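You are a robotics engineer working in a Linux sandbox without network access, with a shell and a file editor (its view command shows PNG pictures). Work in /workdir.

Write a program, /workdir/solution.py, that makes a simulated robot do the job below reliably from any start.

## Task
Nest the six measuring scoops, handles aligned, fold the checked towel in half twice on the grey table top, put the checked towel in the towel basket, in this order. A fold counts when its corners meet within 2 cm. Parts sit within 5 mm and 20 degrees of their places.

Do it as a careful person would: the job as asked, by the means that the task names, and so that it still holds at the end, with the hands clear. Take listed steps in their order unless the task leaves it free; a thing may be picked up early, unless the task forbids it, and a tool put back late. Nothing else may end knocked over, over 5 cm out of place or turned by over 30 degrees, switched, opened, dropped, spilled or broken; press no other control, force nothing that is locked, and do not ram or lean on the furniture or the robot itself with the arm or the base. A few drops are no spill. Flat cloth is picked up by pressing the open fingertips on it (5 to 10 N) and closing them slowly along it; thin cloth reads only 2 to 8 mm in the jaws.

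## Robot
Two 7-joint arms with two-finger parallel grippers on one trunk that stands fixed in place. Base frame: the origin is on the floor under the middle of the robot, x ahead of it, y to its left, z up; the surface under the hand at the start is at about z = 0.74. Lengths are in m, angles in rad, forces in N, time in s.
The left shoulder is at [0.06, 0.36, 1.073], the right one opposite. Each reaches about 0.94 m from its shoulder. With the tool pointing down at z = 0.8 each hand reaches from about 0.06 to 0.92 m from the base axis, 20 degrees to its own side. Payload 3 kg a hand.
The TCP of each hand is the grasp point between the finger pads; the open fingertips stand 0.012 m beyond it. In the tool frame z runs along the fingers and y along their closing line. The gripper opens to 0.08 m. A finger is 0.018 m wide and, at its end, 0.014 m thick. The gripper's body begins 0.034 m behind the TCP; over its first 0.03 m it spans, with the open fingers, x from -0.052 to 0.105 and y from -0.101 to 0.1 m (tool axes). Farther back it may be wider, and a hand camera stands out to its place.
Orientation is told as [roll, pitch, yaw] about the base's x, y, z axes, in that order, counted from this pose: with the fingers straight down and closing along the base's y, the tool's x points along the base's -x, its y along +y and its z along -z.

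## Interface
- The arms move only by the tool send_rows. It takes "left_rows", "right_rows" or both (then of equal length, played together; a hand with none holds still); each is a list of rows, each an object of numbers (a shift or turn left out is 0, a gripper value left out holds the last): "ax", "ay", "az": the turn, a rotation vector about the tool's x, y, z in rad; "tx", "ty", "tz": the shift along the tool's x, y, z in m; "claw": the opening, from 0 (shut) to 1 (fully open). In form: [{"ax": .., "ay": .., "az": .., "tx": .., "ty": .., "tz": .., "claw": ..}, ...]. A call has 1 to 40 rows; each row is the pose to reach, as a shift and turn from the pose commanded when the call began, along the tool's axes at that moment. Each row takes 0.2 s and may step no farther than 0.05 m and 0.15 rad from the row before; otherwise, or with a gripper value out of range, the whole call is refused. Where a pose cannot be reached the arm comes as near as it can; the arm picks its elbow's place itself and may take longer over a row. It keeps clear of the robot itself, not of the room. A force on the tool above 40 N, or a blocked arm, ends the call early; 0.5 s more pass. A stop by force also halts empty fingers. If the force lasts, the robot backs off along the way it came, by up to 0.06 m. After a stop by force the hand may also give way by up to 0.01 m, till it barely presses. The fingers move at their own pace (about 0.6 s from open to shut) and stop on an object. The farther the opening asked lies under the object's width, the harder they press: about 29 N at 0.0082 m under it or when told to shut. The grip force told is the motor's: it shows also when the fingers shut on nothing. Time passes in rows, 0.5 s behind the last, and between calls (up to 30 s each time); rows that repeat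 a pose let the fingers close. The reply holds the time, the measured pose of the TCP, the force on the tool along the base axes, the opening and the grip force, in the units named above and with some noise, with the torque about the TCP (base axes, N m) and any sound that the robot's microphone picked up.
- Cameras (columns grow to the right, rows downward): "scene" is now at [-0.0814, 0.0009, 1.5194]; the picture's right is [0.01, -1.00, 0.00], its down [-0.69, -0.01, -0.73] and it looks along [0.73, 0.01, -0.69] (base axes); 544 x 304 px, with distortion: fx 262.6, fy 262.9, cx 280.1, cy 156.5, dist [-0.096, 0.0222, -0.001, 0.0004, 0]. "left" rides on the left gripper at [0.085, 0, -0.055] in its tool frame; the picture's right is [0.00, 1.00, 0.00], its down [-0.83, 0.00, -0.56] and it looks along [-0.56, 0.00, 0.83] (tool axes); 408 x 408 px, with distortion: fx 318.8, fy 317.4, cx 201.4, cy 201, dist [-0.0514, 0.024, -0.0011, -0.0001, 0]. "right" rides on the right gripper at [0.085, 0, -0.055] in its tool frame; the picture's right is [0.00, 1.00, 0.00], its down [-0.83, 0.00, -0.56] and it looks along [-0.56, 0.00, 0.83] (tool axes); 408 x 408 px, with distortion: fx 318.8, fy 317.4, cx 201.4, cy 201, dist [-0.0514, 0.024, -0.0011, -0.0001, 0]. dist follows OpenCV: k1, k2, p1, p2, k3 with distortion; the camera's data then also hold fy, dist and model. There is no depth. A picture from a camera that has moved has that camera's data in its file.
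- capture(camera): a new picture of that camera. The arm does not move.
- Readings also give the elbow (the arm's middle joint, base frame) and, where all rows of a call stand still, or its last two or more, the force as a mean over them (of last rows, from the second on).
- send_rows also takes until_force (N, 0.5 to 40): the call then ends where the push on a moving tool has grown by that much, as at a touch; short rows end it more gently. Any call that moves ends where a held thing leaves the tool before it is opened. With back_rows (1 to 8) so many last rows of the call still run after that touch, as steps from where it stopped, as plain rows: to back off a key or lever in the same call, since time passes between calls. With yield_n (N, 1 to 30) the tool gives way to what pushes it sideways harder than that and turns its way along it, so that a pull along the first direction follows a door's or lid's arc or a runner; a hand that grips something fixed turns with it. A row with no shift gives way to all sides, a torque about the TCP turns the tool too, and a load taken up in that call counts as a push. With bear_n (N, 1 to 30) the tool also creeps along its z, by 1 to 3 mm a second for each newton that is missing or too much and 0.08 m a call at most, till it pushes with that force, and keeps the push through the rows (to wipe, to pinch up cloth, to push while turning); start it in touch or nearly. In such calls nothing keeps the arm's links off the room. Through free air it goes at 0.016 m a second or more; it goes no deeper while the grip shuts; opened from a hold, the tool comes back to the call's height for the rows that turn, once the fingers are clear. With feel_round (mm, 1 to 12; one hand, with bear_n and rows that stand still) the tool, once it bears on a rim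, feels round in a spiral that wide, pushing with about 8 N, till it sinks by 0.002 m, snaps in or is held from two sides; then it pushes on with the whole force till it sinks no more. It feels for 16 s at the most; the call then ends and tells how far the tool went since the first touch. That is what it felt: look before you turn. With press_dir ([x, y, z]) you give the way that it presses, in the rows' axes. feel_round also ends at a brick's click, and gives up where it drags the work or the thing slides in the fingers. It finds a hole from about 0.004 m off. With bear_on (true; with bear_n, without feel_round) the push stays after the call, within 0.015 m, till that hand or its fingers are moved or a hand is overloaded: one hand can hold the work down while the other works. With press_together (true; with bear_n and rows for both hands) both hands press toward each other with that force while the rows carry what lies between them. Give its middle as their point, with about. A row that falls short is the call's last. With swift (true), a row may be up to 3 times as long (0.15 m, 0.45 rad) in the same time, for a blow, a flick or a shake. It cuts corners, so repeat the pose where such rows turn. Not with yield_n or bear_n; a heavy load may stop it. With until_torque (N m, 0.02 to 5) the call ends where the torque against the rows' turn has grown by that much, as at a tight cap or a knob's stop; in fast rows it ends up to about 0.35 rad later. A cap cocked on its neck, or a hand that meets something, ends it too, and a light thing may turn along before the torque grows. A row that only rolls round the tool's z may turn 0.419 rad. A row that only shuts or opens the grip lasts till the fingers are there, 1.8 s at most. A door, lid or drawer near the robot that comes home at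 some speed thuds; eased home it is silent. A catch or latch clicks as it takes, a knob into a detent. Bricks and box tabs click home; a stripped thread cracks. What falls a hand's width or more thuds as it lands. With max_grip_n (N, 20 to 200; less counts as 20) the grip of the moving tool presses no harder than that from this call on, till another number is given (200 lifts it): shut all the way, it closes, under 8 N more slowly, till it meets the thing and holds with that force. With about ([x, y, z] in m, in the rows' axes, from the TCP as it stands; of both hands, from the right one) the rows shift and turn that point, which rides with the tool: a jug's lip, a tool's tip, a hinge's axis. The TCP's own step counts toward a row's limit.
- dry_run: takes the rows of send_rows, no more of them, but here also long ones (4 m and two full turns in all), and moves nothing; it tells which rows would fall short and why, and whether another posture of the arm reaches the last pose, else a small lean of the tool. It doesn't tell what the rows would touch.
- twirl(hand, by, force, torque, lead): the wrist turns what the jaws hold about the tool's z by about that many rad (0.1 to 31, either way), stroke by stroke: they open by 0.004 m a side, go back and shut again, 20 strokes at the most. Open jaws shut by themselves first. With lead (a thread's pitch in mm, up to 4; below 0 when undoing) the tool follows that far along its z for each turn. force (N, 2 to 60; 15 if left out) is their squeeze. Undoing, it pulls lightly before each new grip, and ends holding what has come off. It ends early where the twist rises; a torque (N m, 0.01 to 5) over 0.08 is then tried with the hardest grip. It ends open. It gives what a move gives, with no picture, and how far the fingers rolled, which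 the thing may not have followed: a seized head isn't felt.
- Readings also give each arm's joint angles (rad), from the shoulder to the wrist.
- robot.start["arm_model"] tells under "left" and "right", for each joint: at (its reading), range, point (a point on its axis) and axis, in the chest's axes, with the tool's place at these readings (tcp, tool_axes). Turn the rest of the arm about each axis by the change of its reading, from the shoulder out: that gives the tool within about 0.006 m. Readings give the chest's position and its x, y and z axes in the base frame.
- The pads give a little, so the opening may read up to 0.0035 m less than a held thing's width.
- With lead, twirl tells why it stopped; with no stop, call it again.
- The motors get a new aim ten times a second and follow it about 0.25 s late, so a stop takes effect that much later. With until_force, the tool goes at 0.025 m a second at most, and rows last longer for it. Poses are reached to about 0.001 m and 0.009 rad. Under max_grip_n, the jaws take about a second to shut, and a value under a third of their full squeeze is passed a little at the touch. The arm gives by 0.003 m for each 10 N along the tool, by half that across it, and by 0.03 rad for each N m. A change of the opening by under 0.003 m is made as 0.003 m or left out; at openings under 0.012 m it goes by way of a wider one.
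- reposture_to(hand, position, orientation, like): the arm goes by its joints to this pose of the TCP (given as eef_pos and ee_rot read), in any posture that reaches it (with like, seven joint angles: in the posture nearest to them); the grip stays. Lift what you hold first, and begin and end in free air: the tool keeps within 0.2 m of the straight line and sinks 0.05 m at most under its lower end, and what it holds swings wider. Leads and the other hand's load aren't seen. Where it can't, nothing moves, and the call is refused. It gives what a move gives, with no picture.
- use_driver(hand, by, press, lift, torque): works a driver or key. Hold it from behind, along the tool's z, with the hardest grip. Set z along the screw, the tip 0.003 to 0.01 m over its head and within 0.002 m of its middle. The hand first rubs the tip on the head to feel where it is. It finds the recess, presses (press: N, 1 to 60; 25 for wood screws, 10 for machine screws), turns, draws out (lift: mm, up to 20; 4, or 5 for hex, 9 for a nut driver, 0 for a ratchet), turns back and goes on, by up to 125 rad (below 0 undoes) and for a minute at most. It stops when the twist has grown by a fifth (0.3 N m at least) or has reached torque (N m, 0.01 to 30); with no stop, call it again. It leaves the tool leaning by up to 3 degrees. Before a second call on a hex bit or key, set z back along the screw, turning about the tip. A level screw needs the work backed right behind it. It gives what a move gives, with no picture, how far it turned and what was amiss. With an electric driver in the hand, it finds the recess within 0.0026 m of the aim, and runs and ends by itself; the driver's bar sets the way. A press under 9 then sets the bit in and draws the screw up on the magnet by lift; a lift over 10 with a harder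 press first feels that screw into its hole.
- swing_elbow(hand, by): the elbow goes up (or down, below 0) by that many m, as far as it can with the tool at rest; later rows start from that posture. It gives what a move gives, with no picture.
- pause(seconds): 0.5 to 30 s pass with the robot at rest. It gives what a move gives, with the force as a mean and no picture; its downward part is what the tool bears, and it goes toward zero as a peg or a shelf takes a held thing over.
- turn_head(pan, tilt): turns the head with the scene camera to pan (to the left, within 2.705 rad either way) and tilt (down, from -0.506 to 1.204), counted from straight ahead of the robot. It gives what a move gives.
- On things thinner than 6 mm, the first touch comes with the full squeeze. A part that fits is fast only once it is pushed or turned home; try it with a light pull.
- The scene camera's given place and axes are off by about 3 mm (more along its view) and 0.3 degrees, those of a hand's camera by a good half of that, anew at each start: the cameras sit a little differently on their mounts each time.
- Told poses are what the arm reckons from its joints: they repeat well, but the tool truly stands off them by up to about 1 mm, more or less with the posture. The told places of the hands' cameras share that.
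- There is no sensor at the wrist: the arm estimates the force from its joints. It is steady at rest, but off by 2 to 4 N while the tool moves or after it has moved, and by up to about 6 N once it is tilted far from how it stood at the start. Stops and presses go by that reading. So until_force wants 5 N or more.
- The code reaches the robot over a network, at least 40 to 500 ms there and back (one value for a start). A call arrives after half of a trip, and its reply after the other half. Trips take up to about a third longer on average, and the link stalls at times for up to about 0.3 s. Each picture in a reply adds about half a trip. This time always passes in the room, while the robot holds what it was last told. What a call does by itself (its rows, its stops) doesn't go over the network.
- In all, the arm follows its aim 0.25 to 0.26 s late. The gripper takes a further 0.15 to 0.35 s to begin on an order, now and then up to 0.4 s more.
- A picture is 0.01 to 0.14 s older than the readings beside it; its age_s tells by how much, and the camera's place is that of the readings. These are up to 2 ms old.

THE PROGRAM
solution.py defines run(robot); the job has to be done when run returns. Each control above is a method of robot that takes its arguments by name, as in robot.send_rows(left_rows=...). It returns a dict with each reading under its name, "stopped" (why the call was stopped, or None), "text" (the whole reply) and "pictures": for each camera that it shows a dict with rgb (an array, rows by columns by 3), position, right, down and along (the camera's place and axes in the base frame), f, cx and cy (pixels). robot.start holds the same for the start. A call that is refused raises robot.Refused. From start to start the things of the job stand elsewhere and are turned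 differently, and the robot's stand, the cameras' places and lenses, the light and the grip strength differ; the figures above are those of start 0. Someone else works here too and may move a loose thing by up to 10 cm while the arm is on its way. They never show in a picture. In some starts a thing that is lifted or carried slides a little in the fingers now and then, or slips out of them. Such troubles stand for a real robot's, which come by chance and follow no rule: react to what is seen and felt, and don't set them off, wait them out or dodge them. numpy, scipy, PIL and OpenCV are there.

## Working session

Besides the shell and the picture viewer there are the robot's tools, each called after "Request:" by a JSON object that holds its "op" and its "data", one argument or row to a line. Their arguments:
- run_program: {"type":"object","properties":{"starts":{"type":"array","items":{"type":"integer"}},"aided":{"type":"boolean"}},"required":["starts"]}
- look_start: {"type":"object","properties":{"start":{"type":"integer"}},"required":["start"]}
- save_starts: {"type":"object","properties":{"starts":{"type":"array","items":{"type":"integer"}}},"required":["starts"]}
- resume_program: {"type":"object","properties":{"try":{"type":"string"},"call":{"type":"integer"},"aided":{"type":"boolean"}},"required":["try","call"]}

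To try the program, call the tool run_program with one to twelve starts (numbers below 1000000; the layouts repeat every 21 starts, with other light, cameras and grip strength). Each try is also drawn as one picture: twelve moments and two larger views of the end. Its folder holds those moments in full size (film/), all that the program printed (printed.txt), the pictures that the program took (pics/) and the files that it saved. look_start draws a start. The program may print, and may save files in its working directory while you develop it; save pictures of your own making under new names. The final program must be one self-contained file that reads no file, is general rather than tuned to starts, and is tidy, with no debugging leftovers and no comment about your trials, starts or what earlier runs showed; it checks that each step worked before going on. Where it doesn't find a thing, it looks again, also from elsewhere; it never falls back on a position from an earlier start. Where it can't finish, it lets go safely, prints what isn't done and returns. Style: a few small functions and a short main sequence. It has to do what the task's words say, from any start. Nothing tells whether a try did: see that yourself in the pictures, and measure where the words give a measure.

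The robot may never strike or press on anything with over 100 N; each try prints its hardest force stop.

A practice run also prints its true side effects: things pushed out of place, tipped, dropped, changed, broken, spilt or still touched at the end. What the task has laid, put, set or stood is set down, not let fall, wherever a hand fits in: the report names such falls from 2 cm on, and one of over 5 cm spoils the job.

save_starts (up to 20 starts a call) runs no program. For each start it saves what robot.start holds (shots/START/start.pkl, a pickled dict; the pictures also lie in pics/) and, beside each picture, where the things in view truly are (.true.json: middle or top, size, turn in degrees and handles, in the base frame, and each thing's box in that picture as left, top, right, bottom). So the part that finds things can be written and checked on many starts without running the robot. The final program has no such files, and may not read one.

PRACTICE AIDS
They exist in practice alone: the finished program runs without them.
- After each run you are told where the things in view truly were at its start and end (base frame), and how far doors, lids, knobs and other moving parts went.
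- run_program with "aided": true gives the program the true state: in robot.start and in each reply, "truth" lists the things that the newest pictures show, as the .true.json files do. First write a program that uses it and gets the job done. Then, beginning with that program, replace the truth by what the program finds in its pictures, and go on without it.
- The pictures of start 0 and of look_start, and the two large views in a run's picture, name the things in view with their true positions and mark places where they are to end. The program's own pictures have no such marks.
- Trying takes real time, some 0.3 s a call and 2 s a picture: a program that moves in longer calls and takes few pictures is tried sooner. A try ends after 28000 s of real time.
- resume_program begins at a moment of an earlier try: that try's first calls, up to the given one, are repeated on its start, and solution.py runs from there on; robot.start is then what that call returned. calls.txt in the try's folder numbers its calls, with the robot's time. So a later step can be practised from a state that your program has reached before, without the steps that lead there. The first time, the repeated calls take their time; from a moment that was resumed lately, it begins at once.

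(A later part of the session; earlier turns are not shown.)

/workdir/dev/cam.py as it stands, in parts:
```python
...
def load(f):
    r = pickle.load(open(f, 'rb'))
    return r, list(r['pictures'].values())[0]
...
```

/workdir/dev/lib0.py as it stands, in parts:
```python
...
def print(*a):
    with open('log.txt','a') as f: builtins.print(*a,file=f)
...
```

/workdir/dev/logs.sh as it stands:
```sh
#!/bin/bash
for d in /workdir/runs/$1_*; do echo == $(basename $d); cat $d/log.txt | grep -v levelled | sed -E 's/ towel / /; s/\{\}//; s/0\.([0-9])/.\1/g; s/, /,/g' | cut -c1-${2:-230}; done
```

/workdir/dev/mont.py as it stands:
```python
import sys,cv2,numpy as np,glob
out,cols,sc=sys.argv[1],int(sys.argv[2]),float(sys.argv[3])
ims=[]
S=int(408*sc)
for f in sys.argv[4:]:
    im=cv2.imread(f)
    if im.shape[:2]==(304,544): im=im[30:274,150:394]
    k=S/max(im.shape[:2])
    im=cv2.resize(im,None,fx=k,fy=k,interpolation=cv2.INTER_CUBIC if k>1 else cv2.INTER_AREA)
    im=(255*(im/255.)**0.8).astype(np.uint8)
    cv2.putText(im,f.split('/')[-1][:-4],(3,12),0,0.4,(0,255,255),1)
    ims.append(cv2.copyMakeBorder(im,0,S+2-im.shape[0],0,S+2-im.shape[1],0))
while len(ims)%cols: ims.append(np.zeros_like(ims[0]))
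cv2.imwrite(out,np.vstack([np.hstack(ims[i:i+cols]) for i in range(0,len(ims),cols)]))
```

```bash
cd /workdir; dev/logs.sh 017 260; python3 dev/mont.py dev/m.png 7 0.65 $(for s in 0 2 7 6; do ls runs/017_start$s/pics/*left.png | grep -v /000_; done)
```

```text
== 017_start0
VARIANT .024 .52
   start [[.55,.135,.741],[.577,-.287,.741],[.893,-.277,.741],[.866,.145,.742]] .743 1.0 d03 316 d12 316 d01 423 d23 423 d02 536 d13 520 
   slid [[.516,.141,.741],[.551,-.28,.741],[.867,-.264,.741],[.831,.158,.742]] .742 1.0 d03 315 d12 316 d01 422 d23 424 d02 536 d13 520 
.5 every row is in reach
.6 every row is in reach
.7 right hand would fall short: row 1 (row 1: the arm would meet the other arm; short by .006 m and .035 rad; another posture of the arm reaches the last pose)
.8 right hand would fall short: row 1 (row 1: the arm would meet the other arm; short by .015 m and .105 rad; another posture of the arm reaches the last pose)
under t=11.3 ('l',[.4965,.1256,.7698],[-.526,-.01,1.552],'F',[-.5,.4,1.0],'w',.0799) ('r',[.4983,-.2632,.7798],[.506,-.012,-1.55],'F',[-1.5,.4,3.8],'w',.0799)
STOP send_rows stopped in row 6 (left hand): the force on the tool passed its limit at 40 N (the readings are from after the stop); the commanded pose is now the measured one
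STOP send_rows stopped in row 3 (left hand): the force on the tool passed its limit at 40 N (the readings are from after the stop); the commanded pose is now the measured one
face t=14.6 w .076 .0498
face t=14.6 ('l',[.5431,.1257,.7711],[-.515,-.012,1.55],'F',[-.7,1.7,.9],'w',.076) ('r',[.5425,-.264,.7709],[.513,-.01,-1.546],'F',[-.2,-.3,.4],'w',.0498)
   gripped [[.519,.141,.741],[.551,-.28,.741],[.867,-.264,.741],[.831,.158,.742]] .743 1.0 d03 312 d12 316 d01 422 d23 424 d02 534 d13 520 
 t=14.6 left [.5431,.1257,.7711] [-.515,-.012,1.55] F [-.7,1.7,.9] w .076 .1 elb [.2321,.1711,1.2771] q [.925,.649,-.29,2.41,.51,-.332,1.754]
 t=14.6 right [.5425,-.264,.7709] [.513,-.01,-1.546] F [-.2,-.3,.4] w .0498 .1 elb [.2789,-.253,1.29] q [.562,.597,-.319,2.59,-.033,-.513,1.916]
up t=16.9 w .076 .0498
   up [[.519,.141,.741],[.551,-.28,.741],[.867,-.264,.741],[.831,.158,.742]] .743 1.0 d03 312 d12 316 d01 422 d23 424 d02 534 d13 520 
left corner in tool [-.0141  .0569  .1542]
right corner in tool [-.0143 -.0249  .1571]
   down [[.519,.141,.741],[.551,-.28,.741],[.867,-.264,.741],[.831,.158,.742]] .743 1.0 d03 312 d12 316 d01 422 d23 424 d02 534 d13 520 
down t=22.0 ('l',[.7857,.1423,.7763],[.218,.002,1.553],'F',[-2.0,1.5,.6],'w',.076) ('r',[.811,-.2507,.7811],[-.208,.005,-1.552],'F',[-.2,1.2,.9],'w',.0498)
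   opened [[.519,.141,.741],[.551,-.28,.741],[.867,-.264,.741],[.831,.158,.742]] .743 1.0 d03 312 d12 316 d01 422 d23 424 d02 534 d13 520 
   fold1 [[.519,.141,.741],[.551,-.28,.741],[.867,-.264,.741],[.831,.158,.742]] .743 1.0 d03 312 d12 316 d01 422 d23 424 d02 534 d13 520 
== 017_start2
VARIANT .018 .52
   start [[.616,.095,.741],[.626,-.328,.741],[.942,-.331,.741],[.932,.092,.742]] .743 1.0 d03 316 d12 316 d01 423 d23 423 d02 536 d13 520 
   slid [[.521,.102,.741],[.504,-.32,.741],[.817,-.344,.741],[.837,.079,.742]] .744 1.0 d03 317 d12 314 d01 422 d23 423 d02 535 d13 520 
.5 every row is in reach
.6 every row is in reach
.7 every row is in reach
.8 right hand would fall short: row 1 (row 1: the arm would meet the other arm; short by .012 m and .087 rad; another posture of the arm reaches the last pose)
under t=13.7 ('l',[.4957,.0862,.785],[-.524,-.014,1.548],'F',[.6,-.4,.0],'w',.08) ('r',[.4967,-.3045,.8004],[.517,-.012,-1.56],'F',[1.7,-.4,-1.7],'w',.08)
STOP send_rows stopped in row 6 (right hand): the force on the tool passed its limit at 40 N (the readings are from after the stop); the commanded pose is now the measured one
face t=18.7 w .0492 .05
face t=18.7 ('l',[.5351,.0865,.7669],[-.522,-.011,1.555],'F',[3.5,.6,5.1],'w',.0492) ('r',[.5353,-.3047,.7694],[.508,-.012,-1.552],'F',[-1.0,1.1,-2.9],'w',.05)
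   gripped [[.521,.103,.741],[.505,-.319,.737],[.816,-.345,.741],[.837,.078,.742]] .744 1.0 d03 317 d12 312 d01 422 d23 424 d02 536 d13 518 
 t=18.7 left [.5351,.0865,.7669] [-.522,-.011,1.555] F [3.5,.6,5.1] w .0492 .0 elb [.2099,.142,1.2652] q [1.073,.698,-.342,2.346,.637,-.283,1.751]
 t=18.7 right [.5353,-.3047,.7694] [.508,-.012,-1.552] F [-1.0,1.1,-2.9] w .05 .1 elb [.2919,-.2962,1.294] q [.333,.574,-.182,2.627,.003,-.55,1.751]
up t=22.2 w .05 .05
   up [[.521,.103,.741],[.502,-.319,.741],[.816,-.345,.741],[.837,.078,.742]] .743 1.0 d03 317 d12 315 d01 422 d23 424 d02 536 d13 519 
left corner in tool [-.0148  .0549  .1544]
right corner in tool [-.0128 -.0759  .1511]
   down [[.521,.103,.741],[.502,-.319,.741],[.816,-.345,.741],[.837,.078,.742]] .743 1.0 d03 317 d12 315 d01 422 d23 424 d02 536 d13 519 
down t=27.3 ('l',[.7696,.067,.7908],[.183,.005,1.553],'F',[-.1,-.7,.9],'w',.05) ('r',[.76,-.3279,.7846],[-.197,.0,-1.554],'F',[3.5,1.0,-1.3],'w',.05)
   opened [[.521,.103,.741],[.502,-.319,.741],[.816,-.345,.741],[.837,.078,.742]] .743 1.0 d03 317 d12 315 d01 422 d23 424 d02 536 d13 519 
   fold1 [[.521,.103,.741],[.502,-.319,.741],[.816,-.345,.741],[.837,.078,.742]] .743 1.0 d03 317 d12 315 d01 422 d23 424 d02 536 d13 519 
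== 017_start6
VARIANT .024 .65
   start [[.515,.189,.741],[.561,-.232,.741],[.876,-.207,.741],[.83,.213,.742]] .743 1.0 d03 316 d12 316 d01 424 d23 423 d02 536 d13 520 
   slid [[.5,.196,.74],[.543,-.225,.741],[.858,-.202,.741],[.812,.219,.742]] .743 1.0 d03 313 d12 316 d01 423 d23 424 d02 535 d13 519 
.5 every row is in reach
.6 right hand would fall short: row 1 (row 1: joint 6 at its end (1 is at the shoulder); short by .014 m and .07 rad; another posture of the arm reaches the last pose)
.7 right hand would fall short: row 1 (row 1: joint 6,7 at its end (1 is at the shoulder); short by .023 m and .14 rad; another posture of the arm reaches the last pose)
.8 right hand would fall short: row 1 (row 1: joint 6,7 at its end (1 is at the shoulder); short by .033 m and .244 rad; another posture of the arm reaches the last pose)
under t=15.4 ('l',[.4932,.1799,.8045],[-.638,-.017,1.562],'F',[1.4,2.2,1.2],'w',.08) ('r',[.493,-.2099,.7861],[.648,-.016,-1.559],'F',[-.8,.2,1.4],'w',.08)
STOP send_rows stopped in row 6 (right hand): the force on the tool passed its limit at 40 N (the readings are from after the stop); the commanded pose is now the measured one
face t=2.9 w .0491 .0488
face t=2.9 ('l',[.5358,.1792,.7735],[-.628,-.017,1.553],'F',[-2.1,1.5,6.5],'w',.0491) ('r',[.5326,-.2098,.7705],[.649,-.009,-1.555],'F',[-1.6,2.2,14.8],'w',.0488)
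   gripped [[.509,.194,.738],[.542,-.225,.741],[.858,-.202,.741],[.812,.219,.742]] .749 1.0 d03 304 d12 317 d01 420 d23 424 d02 528 d13 520 
 t=2.9 left [.5358,.1792,.7735] [-.628,-.017,1.553] F [-2.1,1.5,6.5] w .0491 .0 elb [.235,.163,1.266] q [.988,.705,-.483,2.548,.152,-.56,2.086]
 t=2.9 right [.5326,-.2098,.7705] [.649,-.009,-1.555] F [-1.6,2.2,14.8] w .0488 .1 elb [.0741,-.0421,1.1451] q [1.752,1.211,-1.037,2.361,2.423,.489,.422]
up t=24.3 w .0496 .0499
   up [[.501,.195,.739],[.542,-.225,.741],[.858,-.202,.741],[.812,.219,.742]] .742 1.0 d03 312 d12 317 d01 422 d23 424 d02 534 d13 520 
left corner in tool [-.0116  .0768  .1519]
right corner in tool [-.0136 -.034   .1529]
   down [[.501,.195,.739],[.542,-.225,.741],[.858,-.202,.741],[.812,.219,.742]] .742 1.0 d03 312 d12 317 d01 422 d23 424 d02 534 d13 520 
down t=3.0 ('l',[.7696,.2027,.7783],[.214,.003,1.557],'F',[-1.7,2.9,-.2],'w',.0496) ('r',[.8009,-.1894,.7822],[-.202,.009,-1.55],'F',[-2.8,-1.7,.5],'w',.0499)
   opened [[.501,.195,.739],[.542,-.225,.741],[.858,-.202,.741],[.812,.219,.742]] .742 1.0 d03 312 d12 317 d01 422 d23 424 d02 534 d13 520 
   fold1 [[.501,.195,.739],[.542,-.225,.741],[.858,-.202,.741],[.812,.219,.742]] .742 1.0 d03 312 d12 317 d01 422 d23 424 d02 534 d13 520 
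== 017_start7
VARIANT .032 .52
   start [[.524,.261,.741],[.566,-.16,.741],[.881,-.139,.741],[.839,.282,.742]] .743 1.0 d03 316 d12 316 d01 423 d23 423 d02 536 d13 520 
   slid [[.494,.251,.731],[.493,-.171,.734],[.807,-.182,.741],[.807,.242,.742]] .743 1.0 d03 313 d12 314 d01 422 d23 424 d02 534 d13 519 
.5 every row is in reach
.6 right hand would fall short: row 1 (row 1: joint 6 at its end (1 is at the shoulder); short by .005 m and .035 rad; another posture of the arm reaches the last pose)
.7 right hand would fall short: row 1 (row 1: joint 6,7 at its end (1 is at the shoulder); short by .014 m and .105 rad; another posture of the arm reaches the last pose)
.8 right hand would fall short: row 1 (row 1: joint 6,7 at its end (1 is at the shoulder); short by .023 m and .192 rad; another posture of the arm reaches the last pose)
under t=12.0 ('l',[.4978,.2352,.7634],[-.51,-.01,1.559],'F',[-.1,-.4,-1.0],'w',.08) ('r',[.4969,-.1551,.7544],[.522,-.009,-1.552],'F',[.0,1.2,.7],'w',.08)
face t=21.7 w .0032 .002
face t=21.7 ('l',[.5299,.2362,.7602],[-.548,-.004,1.557],'F',[.2,-.1,4.1],'w',.0032) ('r',[.5288,-.1557,.76],[.539,-.009,-1.557],'F',[-1.4,.1,3.8],'w',.002)
   gripped [[.526,.247,.741],[.514,-.159,.741],[.792,-.178,.741],[.795,.245,.742]] .756 .95 d03 269 d12 279 d01 406 d23 423 d02 501 d13 492 
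 t=21.7 left [.5299,.2362,.7602] [-.548,-.004,1.557] F [.2,-.1,4.1] w .0032 37.4 elb [.2751,.221,1.2761] q [.681,.656,-.337,2.594,.051,-.581,1.969]
 t=21.7 right [.5288,-.1557,.76] [.539,-.009,-1.557] F [-1.4,.1,3.8] w .002 2.4 elb [.249,-.185,1.2731] q [.817,.66,-.227,2.487,.429,-.463,1.792]
up t=24.6 w .0023 .002
   up [[.565,.245,.862],[.549,-.151,.846],[.744,-.18,.741],[.747,.243,.742]] .89 .69 d03 218 d12 223 d01 397 d23 423 d02 477 d13 453 
left corner in tool [-.0092 -.0008  .0369]
right corner in tool [ .0059 -.0167  .0521]
   down [[.708,.229,.745],[.686,-.167,.749],[.755,-.183,.741],[.767,.235,.742]] .77 .47 d03 59 d12 71 d01 397 d23 418 d02 415 d13 410 
down t=28.7 ('l',[.7278,.2197,.7673],[.245,.009,1.557],'F',[-.1,-1.7,5.3],'w',.0023) ('r',[.7234,-.1714,.7656],[-.253,.007,-1.553],'F',[-.3,-.2,2.0],'w',.002)
   opened [[.707,.232,.741],[.684,-.17,.745],[.754,-.184,.741],[.768,.235,.742]] .772 .47 d03 61 d12 71 d01 403 d23 419 d02 419 d13 414 
   fold1 [[.721,.231,.742],[.684,-.17,.745],[.754,-.184,.741],[.768,.235,.742]] .775 .47 d03 47 d12 71 d01 403 d23 419 d02 416 d13 414 
```

View /workdir/dev/m.png

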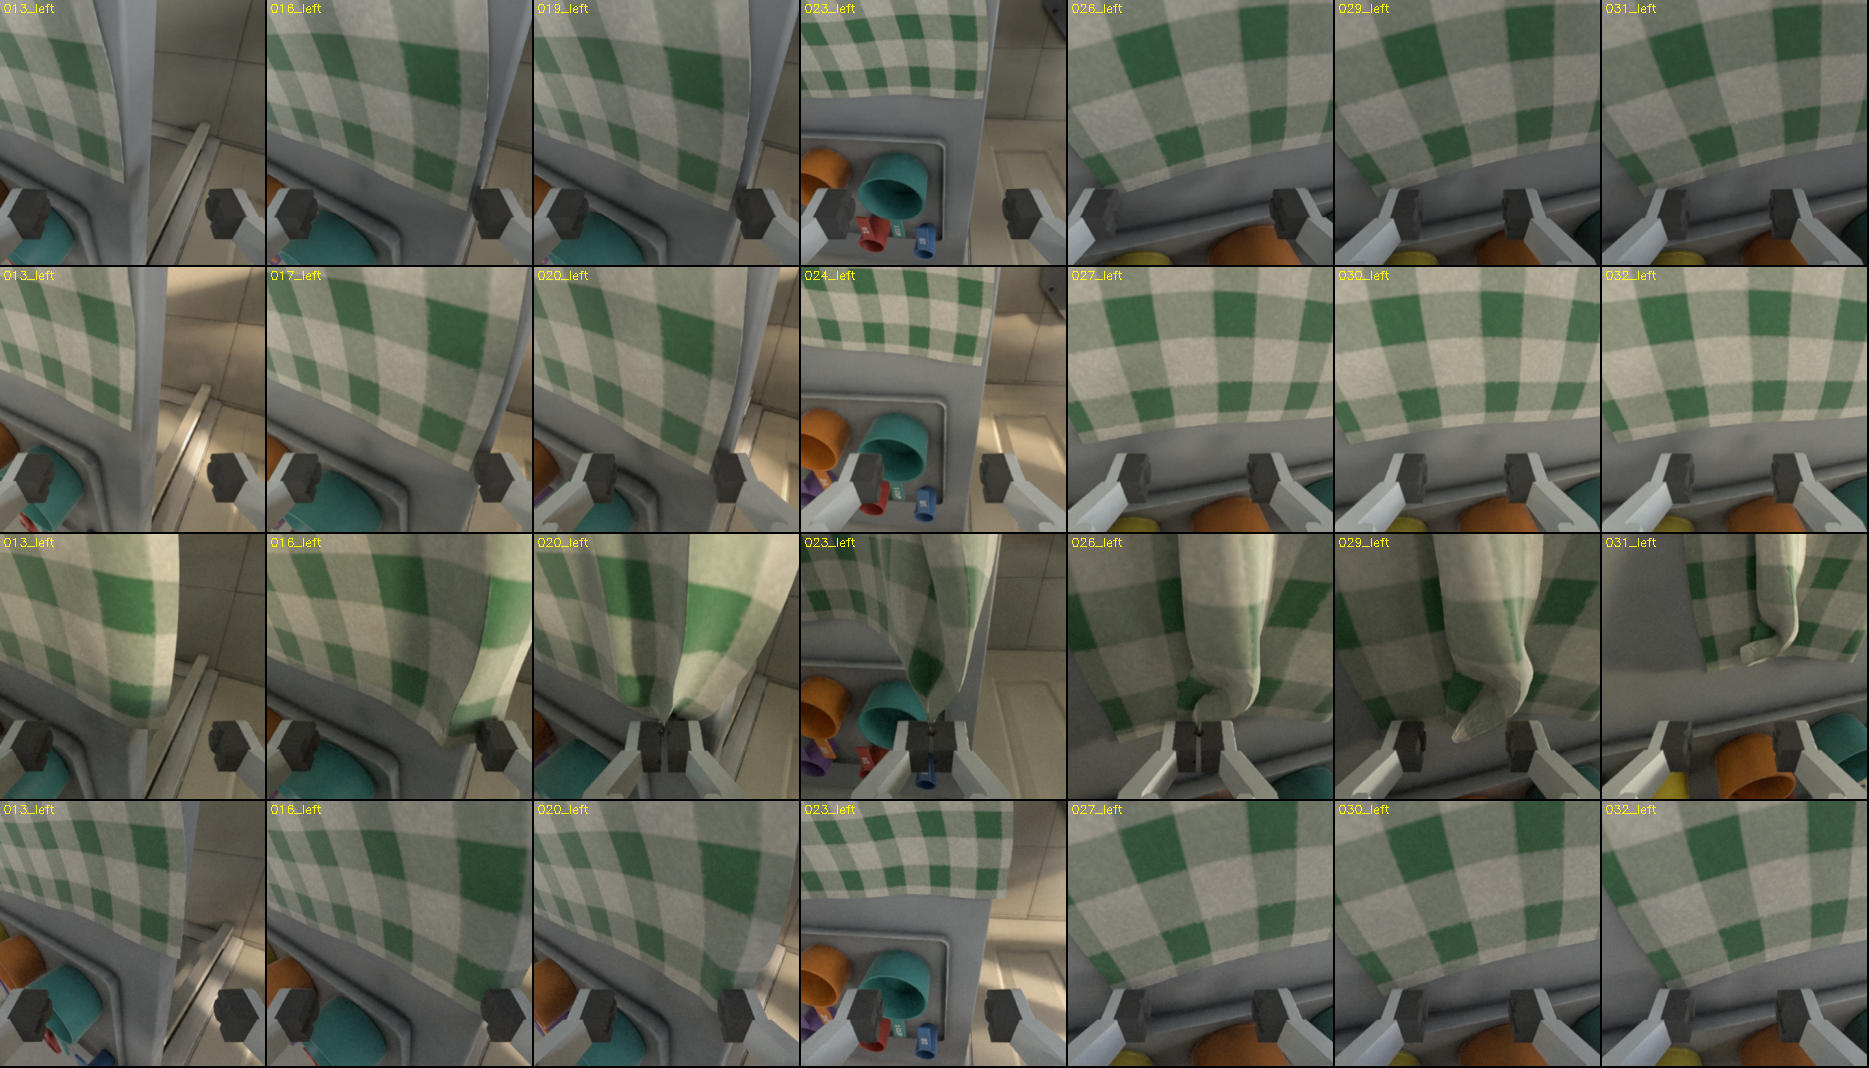

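```bash
cd /workdir && cut -c1-250 runs/017_start0/calls.txt | head -20; python3 - <<'E'
import pickle,glob
for f in sorted(glob.glob('runs/017_start0/v0*.pkl'))[:1]:
    r=pickle.load(open(f,'rb')); print(f); print(r['text'][:1200])
E
```

```text
1 3.7 s send_rows
2 5.5 s send_rows
3 7.4 s send_rows
4 8.4 s send_rows
5 8.5 s dry_run
6 8.5 s dry_run
7 8.6 s dry_run
8 8.7 s dry_run
9 10.3 s send_rows
10 11.3 s send_rows
11 11.4 s capture
12 11.5 s capture
13 13.4 s send_rows
14 13.5 s capture
15 13.6 s capture
16 14.6 s send_rows
17 14.7 s capture
18 14.7 s capture
19 16.9 s send_rows
20 16.9 s capture
runs/017_start0/v01_left_under.pkl
taken
```

```bash
cd /workdir && ls && ls dev && cat dev/lib0.py && cat dev/lib1.py
```

```text
dev
pics
runs
shots
solution.py
start0
build.py
cam.py
e1.py
e10.py
e11.py
e2.py
e3.py
e4.py
e5.py
e6.py
e7.py
e8.py
e9.py
ik.py
left_a.png
lib0.py
lib1.py
list.py
logs.sh
m.png
mont.py
right_a.png
scenes_a.png
scenes_b.png
show.sh
import pickle, time
import cv2
import numpy as np
from scipy.spatial.transform import Rotation as Rot, Slerp

import builtins
def print(*a):
    with open('log.txt','a') as f: builtins.print(*a,file=f)
DOWN = np.diag([-1.0, 1.0, -1.0])
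np.set_printoptions(precision=4, suppress=True, linewidth=160)

def rpy(roll=0, pitch=0, yaw=0):
    return Rot.from_euler('xyz', [roll, pitch, yaw]).as_matrix() @ DOWN

class Bot:
    def __init__(self, robot):
        self.robot = robot
        self.last = robot.start
        self.n = 0
        self.log = []
    def call(self, name, **kw):
        r = getattr(self.robot, name)(**kw)
        if 'left_eef_pos' in r:
            self.last = r
        if r.get('stopped'):
            print('STOP', name, r['stopped'])
        return r
    def pose(self, h):
        return np.array(self.last[h + '_eef_pos']), rpy(*self.last[h + '_ee_rot'])
    def info(self, h, tag=''):
        r = self.last
        print(tag, 't=%.1f' % r['clock'], h, r[h + '_eef_pos'], r[h + '_ee_rot'], 'F', r[h + '_force'], 'w', r[h + '_grip_width'], r[h + '_gripper_force'], 'elb', r[h + '_elbow'], 'q', r[h + '_joint angles'])
    def rows(self, h, poses):
        p0, R0 = self.pose(h)
        out = []
        for p, R, claw in poses:
            t = R0.T @ (np.asarray(p) - p0)
            a = Rot.from_matrix(R0.T @ R).as_rotvec()
            row = dict(zip(('tx', 'ty', 'tz', 'ax', 'ay', 'az'), map(float, [*t, *a])))
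            if claw is not None:
                row['claw'] = float(claw)
            out.append(row)
        return out
    def play(self, paths, **kw):
        n = max(len(v) for v in paths.values())
        paths = {h: v + [v[-1]] * (n - len(v)) for h, v in paths.items()}
        r = None
        for i in range(0, n, 40):
            r = self.call('send_rows', **{h + '_rows': self.rows(h, v[i:i + 40]) for h, v in paths.items()}, **kw)
            if r['stopped']:
                break
        return r
    def line(self, a, b, n, claw=None):
        s = Slerp([0, 1], Rot.from_matrix([a[1], b[1]]))
        return [(np.asarray(a[0]) + (np.asarray(b[0]) - a[0]) * (i / n), s(i / n).as_matrix(), claw) for i in range(1, n + 1)]
    def steps(self, a, b, step):
        return int(max(1, np.ceil(np.linalg.norm(np.asarray(b[0]) - a[0]) / step), np.ceil(Rot.from_matrix(a[1].T @ b[1]).magnitude() / 0.13)))
    def go(self, step=0.04, claw=None, opts={}, **goals):
        # goals: hand=[(p,R),...]
        goals = {h: (g if isinstance(g, list) else [g]) for h, g in goals.items()}
        cur = {h: self.pose(h) for h in goals}
        paths = {h: [] for h in goals}
        for k in range(max(len(g) for g in goals.values())):
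            nxt = {h: g[min(k, len(g) - 1)] for h, g in goals.items()}
            n = max(self.steps(cur[h], nxt[h], step) for h in goals)
            for h in goals:
                paths[h] += self.line(cur[h], nxt[h], n, claw)
            cur = nxt
        return self.play(paths, **opts)
    def grip(self, hands, claw, n=1, **kw):
        return self.call('send_rows', **{h + '_rows': [{'claw': float(c)} for c in (np.linspace(self.last[h + '_grip_width'] / 0.08, claw, n + 1)[1:].clip(0, 1))] for h in hands}, **kw)
    def look(self, cam, tag=''):
        r = self.call('capture', camera=cam)
        pic = r['pictures'][cam]
        self.n += 1
        with open('v%02d_%s_%s.pkl' % (self.n, cam, tag), 'wb') as f:
            pickle.dump({k: v for k, v in r.items()}, f)
        return pic
    def truth(self, name):
        for t in self.last.get('truth', []):
            if t['name'].startswith(name):
                return t

def tw(b, tag=''):
    t=b.truth('checked')
    if t:
        c=np.array(t['own_corners'])
        d=lambda i,j: round(1000*np.linalg.norm(c[i]-c[j]))
        print('  ',tag,'towel', t['own_corners'], t['top_z'], t['lies_open'], 'd03 %d d12 %d d01 %d d23 %d d02 %d d13 %d'%(d(0,3),d(1,2),d(0,1),d(2,3),d(0,2),d(1,3)), {k:v for k,v in t.items() if k not in ('own_corners','top_z','lies_open','name','box','corners','centre')})
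        return c
def brief(b,hs,tag=''):
    r=b.last
    print(tag,'t=%.1f'%r['clock'],*[(h[0],r[h+'_eef_pos'],r[h+'_ee_rot'],'F',r[h+'_force'],'w',r[h+'_grip_width']) for h in hs])
def pinch(b, spec, opening=0.04, force=8, z=0.762, n=10):
    # spec: hand -> (xy, R, shift_xy)
    b.go(claw=opening/0.08, **{h:([*s[0],z+0.04],s[1]) for h,s in spec.items()})
    b.go(step=0.02, **{h:([*s[0],z],s[1]) for h,s in spec.items()})
    b.call('send_rows', bear_n=force, **{h+'_rows':[{}]*8 for h in spec})
    brief(b,spec,'pressed')
    b.play({h:[(b.pose(h)[0],s[1],None)]*4 for h,s in spec.items()},bear_n=force)
    brief(b,spec,'levelled')
    paths={}
    for h,s in spec.items():
        p,R=b.pose(h)
        paths[h]=[(p+np.array([*s[2],0])*min(1,i/n),s[1],max(0,opening/0.08*(1-i/n))) for i in range(1,n+3)]
    b.play(paths,bear_n=force)
    brief(b,spec,'pinched')
    if b.last['stopped']:
        b.call('send_rows', **{h+'_rows':[{'claw':0.0}]*3 for h in spec})
        brief(b,spec,'again')

def rot(axis,a): return Rot.from_rotvec(np.array(axis,float)*a).as_matrix()
def slide(b,h,at,yaw0,to,yaw1,force=6):
    b.go(claw=1,**{h:[([*at,0.80],rpy(yaw=yaw0)),([*at,0.765],rpy(yaw=yaw0))]})
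    b.call('send_rows', bear_n=force, **{h+'_rows':[{}]*8})
    p,R=b.pose(h)
    b.play({h:b.line((p,R),([*to,p[2]],rpy(yaw=yaw1)),24)},bear_n=force)
    b.go(**{h:(b.pose(h)[0]+[0,0,0.06],b.pose(h)[1])})
def fold1(b,m=0.02,op=0.05):
    H=('left','right')
    c = tw(b)
    A=(c[0,:2]+c[3,:2])/2; B=(c[1,:2]+c[2,:2])/2
    u=(A-B)/np.linalg.norm(A-B); yaw=np.arctan2(-u[0],u[1])
    Y=1.55
    pinch(b,{'left':(A-m*u,rpy(yaw=yaw+Y),0*u),'right':(B+m*u,rpy(yaw=yaw-Y),0*u)},opening=op,force=8)
    half=np.linalg.norm(b.pose('left')[0]-b.pose('right')[0])/2
    yc=(A+B)[1]/2
    def both(x,z,pitch):
        Ry=rot([0,1,0],pitch)
        return {'left':([x,yc+half,z],Ry@rpy(yaw=Y)),'right':([x,yc-half,z],Ry@rpy(yaw=-Y))}
    b.go(step=0.03,**{h:[(b.pose(h)[0]+[0,0,0.16],b.pose(h)[1]),both(0.76,0.91,0.0)[h]] for h in H})
    b.go(step=0.02,**both(0.575,0.762,-0.25))
    b.grip(H,0.4,n=3)
    b.go(step=0.015,**{h:[(b.pose(h)[0]+[-0.035,0,0.0],b.pose(h)[1]),(b.pose(h)[0]+[-0.04,0,0.04],b.pose(h)[1])] for h in H})
    return tw(b,'fold1')
def variant(robot):
    import zlib
    keys={KEYS}
    return keys.get(tuple(robot.start['left_eef_pos']),0)
H=('left','right')
def unit(v): return v/np.linalg.norm(v)
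def d2(a): return np.array([np.cos(a),np.sin(a)])
def ang(v): return np.arctan2(v[1],v[0])
def wid(b,tag=''): print(tag,'t=%.1f'%b.last['clock'],'w',b.last['left_grip_width'],b.last['right_grip_width'])
def pinch2(b, spec, opening, force=8, n=5):
    b.go(claw=opening/0.08, **{h:([*s[0],0.80],s[1]) for h,s in spec.items()})
    b.go(step=0.02, **{h:([*s[0],0.762],s[1]) for h,s in spec.items()})
    b.call('send_rows', bear_n=force, **{h+'_rows':[{}]*6 for h in spec})
    b.play({h:[(np.array([*s[0],b.pose(h)[0][2]]),s[1],None)]*3 for h,s in spec.items()},bear_n=force)
    brief(b,spec,'levelled')
    b.play({h:[(b.pose(h)[0],s[1],max(0,opening/0.08*(1-i/n))) for i in range(1,n+2)] for h,s in spec.items()},bear_n=force)
    wid(b,'pinched')
    if b.last['stopped']:
        b.call('send_rows', **{h+'_rows':[{'claw':0.0}]*3 for h in spec})
        wid(b,'again')
def ori(yaw,tilt=0.0,toward=0.0):
    # fingertips lean toward azimuth `toward`
    return rot([np.sin(toward),-np.cos(toward),0],tilt)@rpy(yaw=yaw)
def report(b,tag):
    t=b.truth('checked'); c=np.array(t['own_corners']); m=c.mean(0)
    dm=max(np.linalg.norm(c[i]-c[j]) for i in range(4) for j in range(i))
    print('RES',tag,'max %d'%(1000*dm),'mean',m.round(3),'rel',np.round((c-m)*1000).astype(int).tolist(),'top',t['top_z'],'open',t['lies_open'])
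    return c
XE=0.5225
def slide2(b,pts,tos,yaws,turn,force=5):
    b.go(claw=0.5,**{h:[([*pts[h],0.81],rpy(yaw=yaws[h])),([*pts[h],0.763],rpy(yaw=yaws[h]))] for h in pts})
    b.call('send_rows', bear_n=force, **{h+'_rows':[{}]*6 for h in pts})
    n=max(4,int(max(np.linalg.norm(pts[h]-tos[h]) for h in pts)/0.01))
    b.play({h:b.line(b.pose(h),([*tos[h],b.pose(h)[0][2]],rpy(yaw=yaws[h]+turn)),n) for h in pts},bear_n=force)
    b.go(**{h:(b.pose(h)[0]+[0,0,0.06],b.pose(h)[1]) for h in pts})
def tipN(y,dx,dz,w,th,yaw):
    zt=np.array([np.sin(th),0,-np.cos(th)]); yt=np.array([np.cos(th),0,np.sin(th)])
    return np.array([XE+dx,y,0.74+dz])-0.012*zt+w/2*yt, ori(yaw,th)
def facegrip(b,ys,yaws,th,look=True):
    W=0.08; low=-(W*np.sin(th)-0.008)
    def at(dx,dz,w=W): return {h:tipN(ys[h],dx,dz,w,th,yaws[h]) for h in ys}
    b.go(claw=1,**at(-0.055,0.03))
    b.go(step=0.02,**{h:[at(-0.055,low)[h],at(-0.004,low)[h]] for h in ys})
    brief(b,ys,'under')
    if look: [b.look(h,'under') for h in ys]
    b.go(step=0.01,**at(-0.003,0.002))
    if look: [b.look(h,'risen') for h in ys]
    b.play({h:[(*at(-0.003,0.002,w)[h],w/0.08) for w in (0.07,0.06,0.05,0.04,0.03,0.02)]+[(*at(-0.003,0.002,0.02)[h],0.0)]*2 for h in ys})
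    wid(b,'face'); brief(b,ys,'face')
    if look: [b.look(h,'shut') for h in ys]
```

```bash
cd /workdir && cat dev/e11.py && cat dev/build.py && cat dev/cam.py && cat dev/logs.sh && ls runs/017* | head -50
```

```text
def run(robot):
    b = Bot(robot)
    k=variant(robot)
    over,th={0:(0.024,0.52),2:(0.018,0.52),7:(0.032,0.52),6:(0.024,0.65)}[k]
    print('VARIANT',over,th)
    c=tw(b,'start')[:,:2]; yt=b.truth('grey')['top'][1]
    u=unit(c[0]-c[1]); n=np.array([u[1],-u[0]]); a=ang(n); L=np.linalg.norm(c[0]-c[1])
    Y={'left':1.55,'right':-1.55}
    pts={'left':c[0]-0.04*u+0.075*n,'right':c[1]+0.04*u+0.075*n}
    tos={'left':np.array([XE-over+0.075,yt+L/2-0.04]),'right':np.array([XE-over+0.075,yt-L/2+0.04])}
    slide2(b,pts,tos,{h:Y[h]+a for h in H},-a)
    c=tw(b,'slid')
    ys={'left':c[0,1]-0.015,'right':c[1,1]+0.015}
    for t in (0.5,0.6,0.7,0.8):
        print(t,robot.dry_run(**{h+'_rows':b.rows(h,[(*tipN(ys[h],-0.055,-0.03,0.08,t,Y[h]),None)]) for h in H})['text'][:300])
    facegrip(b,ys,Y,th)
    tw(b,'gripped'); b.info('left'); b.info('right')
    b.go(step=0.02,**{h:([0.56,ys[h],0.90],ori(Y[h],0.1)) for h in H}); wid(b,'up')
    c=tw(b,'up'); b.look('left','up'); b.look('scene','up')
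    for h,i in zip(H,(0,1)): print(h,'corner in tool',b.pose(h)[1].T@(c[i]-b.pose(h)[0]))
    mid=(c[2]+c[3])/2; dy=mid[1]-(c[0,1]+c[1,1])/2
    b.go(step=0.015,**{h:([c[i,0]-0.02,ys[h]+dy,0.765],ori(Y[h],-0.25)) for h,i in zip(H,(3,2))})
    tw(b,'down'); brief(b,H,'down'); b.look('left','down')
    b.grip(H,0.5,n=2)
    tw(b,'opened'); b.look('left','opened')
    b.go(step=0.015,**{h:[(b.pose(h)[0]+[0.035,0,0.0],b.pose(h)[1]),(b.pose(h)[0]+[0.04,0,0.06],b.pose(h)[1])] for h in H})
    tw(b,'fold1'); b.look('left','f1')
import sys,pickle,glob
keys={tuple(pickle.load(open(f,'rb'))['left_eef_pos']):int(f.split('/')[-2]) for f in glob.glob('/workdir/shots/*/start.pkl')}
s=open('/workdir/dev/lib0.py').read().replace('{KEYS}',repr(keys))+''.join(open(f).read() for f in sys.argv[1:])
open('/workdir/solution.py','w').write(s)
import numpy as np, cv2, pickle, json
def project(pic, P):
    d = np.asarray(P, float) - pic['position']
    z = d @ pic['along']
    zz = np.maximum(z, 1e-3)
    x, y = d @ pic['right'] / zz, d @ pic['down'] / zz
    k1, k2, p1, p2, k3 = pic['dist']
    r2 = x * x + y * y
    s = 1 + r2 * (k1 + r2 * (k2 + r2 * k3))
    u = pic['cx'] + pic['f'] * (x * s + 2 * p1 * x * y + p2 * (r2 + 2 * x * x))
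    v = pic['cy'] + pic['fy'] * (y * s + p1 * (r2 + 2 * y * y) + 2 * p2 * x * y)
    bad = (z < 1e-2) | (r2 > 2.5)
    return np.stack([np.where(bad, -1e3, u), np.where(bad, -1e3, v)], -1)
def ortho(pic, x0, x1, y0, y1, z, res, img=None):
    # image: up = +x, left = +y
    xs = np.arange(x1, x0, -res); ys = np.arange(y1, y0, -res)
    X, Y = np.meshgrid(xs, ys, indexing='ij')
    uv = project(pic, np.stack([X, Y, np.full_like(X, z)], -1)).astype(np.float32)
    return cv2.remap(pic['rgb'] if img is None else img, uv[..., 0], uv[..., 1], cv2.INTER_LINEAR)
def load(f):
    r = pickle.load(open(f, 'rb'))
    return r, list(r['pictures'].values())[0]
def loadpng(f):
    p = json.load(open(f[:-4] + '.json'))
    p = {k: (np.array(v) if isinstance(v, list) else v) for k, v in p.items()}
    p['rgb'] = cv2.imread(f)[:, :, ::-1].copy()
    return p
#!/bin/bash
for d in /workdir/runs/$1_*; do echo == $(basename $d); cat $d/log.txt | grep -v levelled | sed -E 's/ towel / /; s/\{\}//; s/0\.([0-9])/.\1/g; s/, /,/g' | cut -c1-${2:-230}; done
runs/017_start0:
calls.txt
film
film.png
log.txt
pics
printed.txt
solution.py
v01_left_under.pkl
v02_right_under.pkl
v03_left_risen.pkl
v04_right_risen.pkl
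v05_left_shut.pkl
v06_right_shut.pkl
v07_left_up.pkl
v08_scene_up.pkl
v09_left_down.pkl
v10_left_opened.pkl
v11_left_f1.pkl

runs/017_start2:
calls.txt
film
film.png
log.txt
pics
printed.txt
solution.py
v01_left_under.pkl
v02_right_under.pkl
v03_left_risen.pkl
v04_right_risen.pkl
v05_left_shut.pkl
v06_right_shut.pkl
v07_left_up.pkl
v08_scene_up.pkl
v09_left_down.pkl
v10_left_opened.pkl
v11_left_f1.pkl

runs/017_start6:
calls.txt
film
film.png
log.txt
pics
printed.txt
solution.py
v01_left_under.pkl
v02_right_under.pkl
```

```bash
cd /workdir && cat runs/017_start0/log.txt | cut -c1-400; cat runs/017_start0/calls.txt | cut -c1-300; cat runs/017_start0/printed.txt | cut -c1-600 | head -30
```

```text
VARIANT 0.024 0.52
   start towel [[0.55, 0.135, 0.741], [0.577, -0.287, 0.741], [0.893, -0.277, 0.741], [0.866, 0.145, 0.742]] 0.743 1.0 d03 316 d12 316 d01 423 d23 423 d02 536 d13 520 {}
   slid towel [[0.516, 0.141, 0.741], [0.551, -0.28, 0.741], [0.867, -0.264, 0.741], [0.831, 0.158, 0.742]] 0.742 1.0 d03 315 d12 316 d01 422 d23 424 d02 536 d13 520 {}
0.5 every row is in reach
0.6 every row is in reach
0.7 right hand would fall short: row 1 (row 1: the arm would meet the other arm; short by 0.006 m and 0.035 rad; another posture of the arm reaches the last pose)
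0.8 right hand would fall short: row 1 (row 1: the arm would meet the other arm; short by 0.015 m and 0.105 rad; another posture of the arm reaches the last pose)
under t=11.3 ('l', [0.4965, 0.1256, 0.7698], [-0.526, -0.01, 1.552], 'F', [-0.5, 0.4, 1.0], 'w', 0.0799) ('r', [0.4983, -0.2632, 0.7798], [0.506, -0.012, -1.55], 'F', [-1.5, 0.4, 3.8], 'w', 0.0799)
STOP send_rows stopped in row 6 (left hand): the force on the tool passed its limit at 40 N (the readings are from after the stop); the commanded pose is now the measured one
STOP send_rows stopped in row 3 (left hand): the force on the tool passed its limit at 40 N (the readings are from after the stop); the commanded pose is now the measured one
face t=14.6 w 0.076 0.0498
face t=14.6 ('l', [0.5431, 0.1257, 0.7711], [-0.515, -0.012, 1.55], 'F', [-0.7, 1.7, 0.9], 'w', 0.076) ('r', [0.5425, -0.264, 0.7709], [0.513, -0.01, -1.546], 'F', [-0.2, -0.3, 0.4], 'w', 0.0498)
   gripped towel [[0.519, 0.141, 0.741], [0.551, -0.28, 0.741], [0.867, -0.264, 0.741], [0.831, 0.158, 0.742]] 0.743 1.0 d03 312 d12 316 d01 422 d23 424 d02 534 d13 520 {}
 t=14.6 left [0.5431, 0.1257, 0.7711] [-0.515, -0.012, 1.55] F [-0.7, 1.7, 0.9] w 0.076 0.1 elb [0.2321, 0.1711, 1.2771] q [0.925, 0.649, -0.29, 2.41, 0.51, -0.332, 1.754]
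 t=14.6 right [0.5425, -0.264, 0.7709] [0.513, -0.01, -1.546] F [-0.2, -0.3, 0.4] w 0.0498 0.1 elb [0.2789, -0.253, 1.29] q [0.562, 0.597, -0.319, 2.59, -0.033, -0.513, 1.916]
up t=16.9 w 0.076 0.0498
   up towel [[0.519, 0.141, 0.741], [0.551, -0.28, 0.741], [0.867, -0.264, 0.741], [0.831, 0.158, 0.742]] 0.743 1.0 d03 312 d12 316 d01 422 d23 424 d02 534 d13 520 {}
left corner in tool [-0.0141  0.0569  0.1542]
right corner in tool [-0.0143 -0.0249  0.1571]
   down towel [[0.519, 0.141, 0.741], [0.551, -0.28, 0.741], [0.867, -0.264, 0.741], [0.831, 0.158, 0.742]] 0.743 1.0 d03 312 d12 316 d01 422 d23 424 d02 534 d13 520 {}
down t=22.0 ('l', [0.7857, 0.1423, 0.7763], [0.218, 0.002, 1.553], 'F', [-2.0, 1.5, 0.6], 'w', 0.076) ('r', [0.811, -0.2507, 0.7811], [-0.208, 0.005, -1.552], 'F', [-0.2, 1.2, 0.9], 'w', 0.0498)
   opened towel [[0.519, 0.141, 0.741], [0.551, -0.28, 0.741], [0.867, -0.264, 0.741], [0.831, 0.158, 0.742]] 0.743 1.0 d03 312 d12 316 d01 422 d23 424 d02 534 d13 520 {}
   fold1 towel [[0.519, 0.141, 0.741], [0.551, -0.28, 0.741], [0.867, -0.264, 0.741], [0.831, 0.158, 0.742]] 0.743 1.0 d03 312 d12 316 d01 422 d23 424 d02 534 d13 520 {}
1 3.7 s send_rows
2 5.5 s send_rows
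3 7.4 s send_rows
4 8.4 s send_rows
5 8.5 s dry_run
6 8.5 s dry_run
7 8.6 s dry_run
8 8.7 s dry_run
9 10.3 s send_rows
10 11.3 s send_rows
11 11.4 s capture
12 11.5 s capture
13 13.4 s send_rows
14 13.5 s capture
15 13.6 s capture
16 14.6 s send_rows
17 14.7 s capture
18 14.7 s capture
19 16.9 s send_rows
20 16.9 s capture
21 17.0 s capture
22 22.0 s send_rows
23 22.1 s capture
24 23.8 s send_rows
25 23.9 s capture
26 24.6 s send_rows
27 24.7 s capture
```

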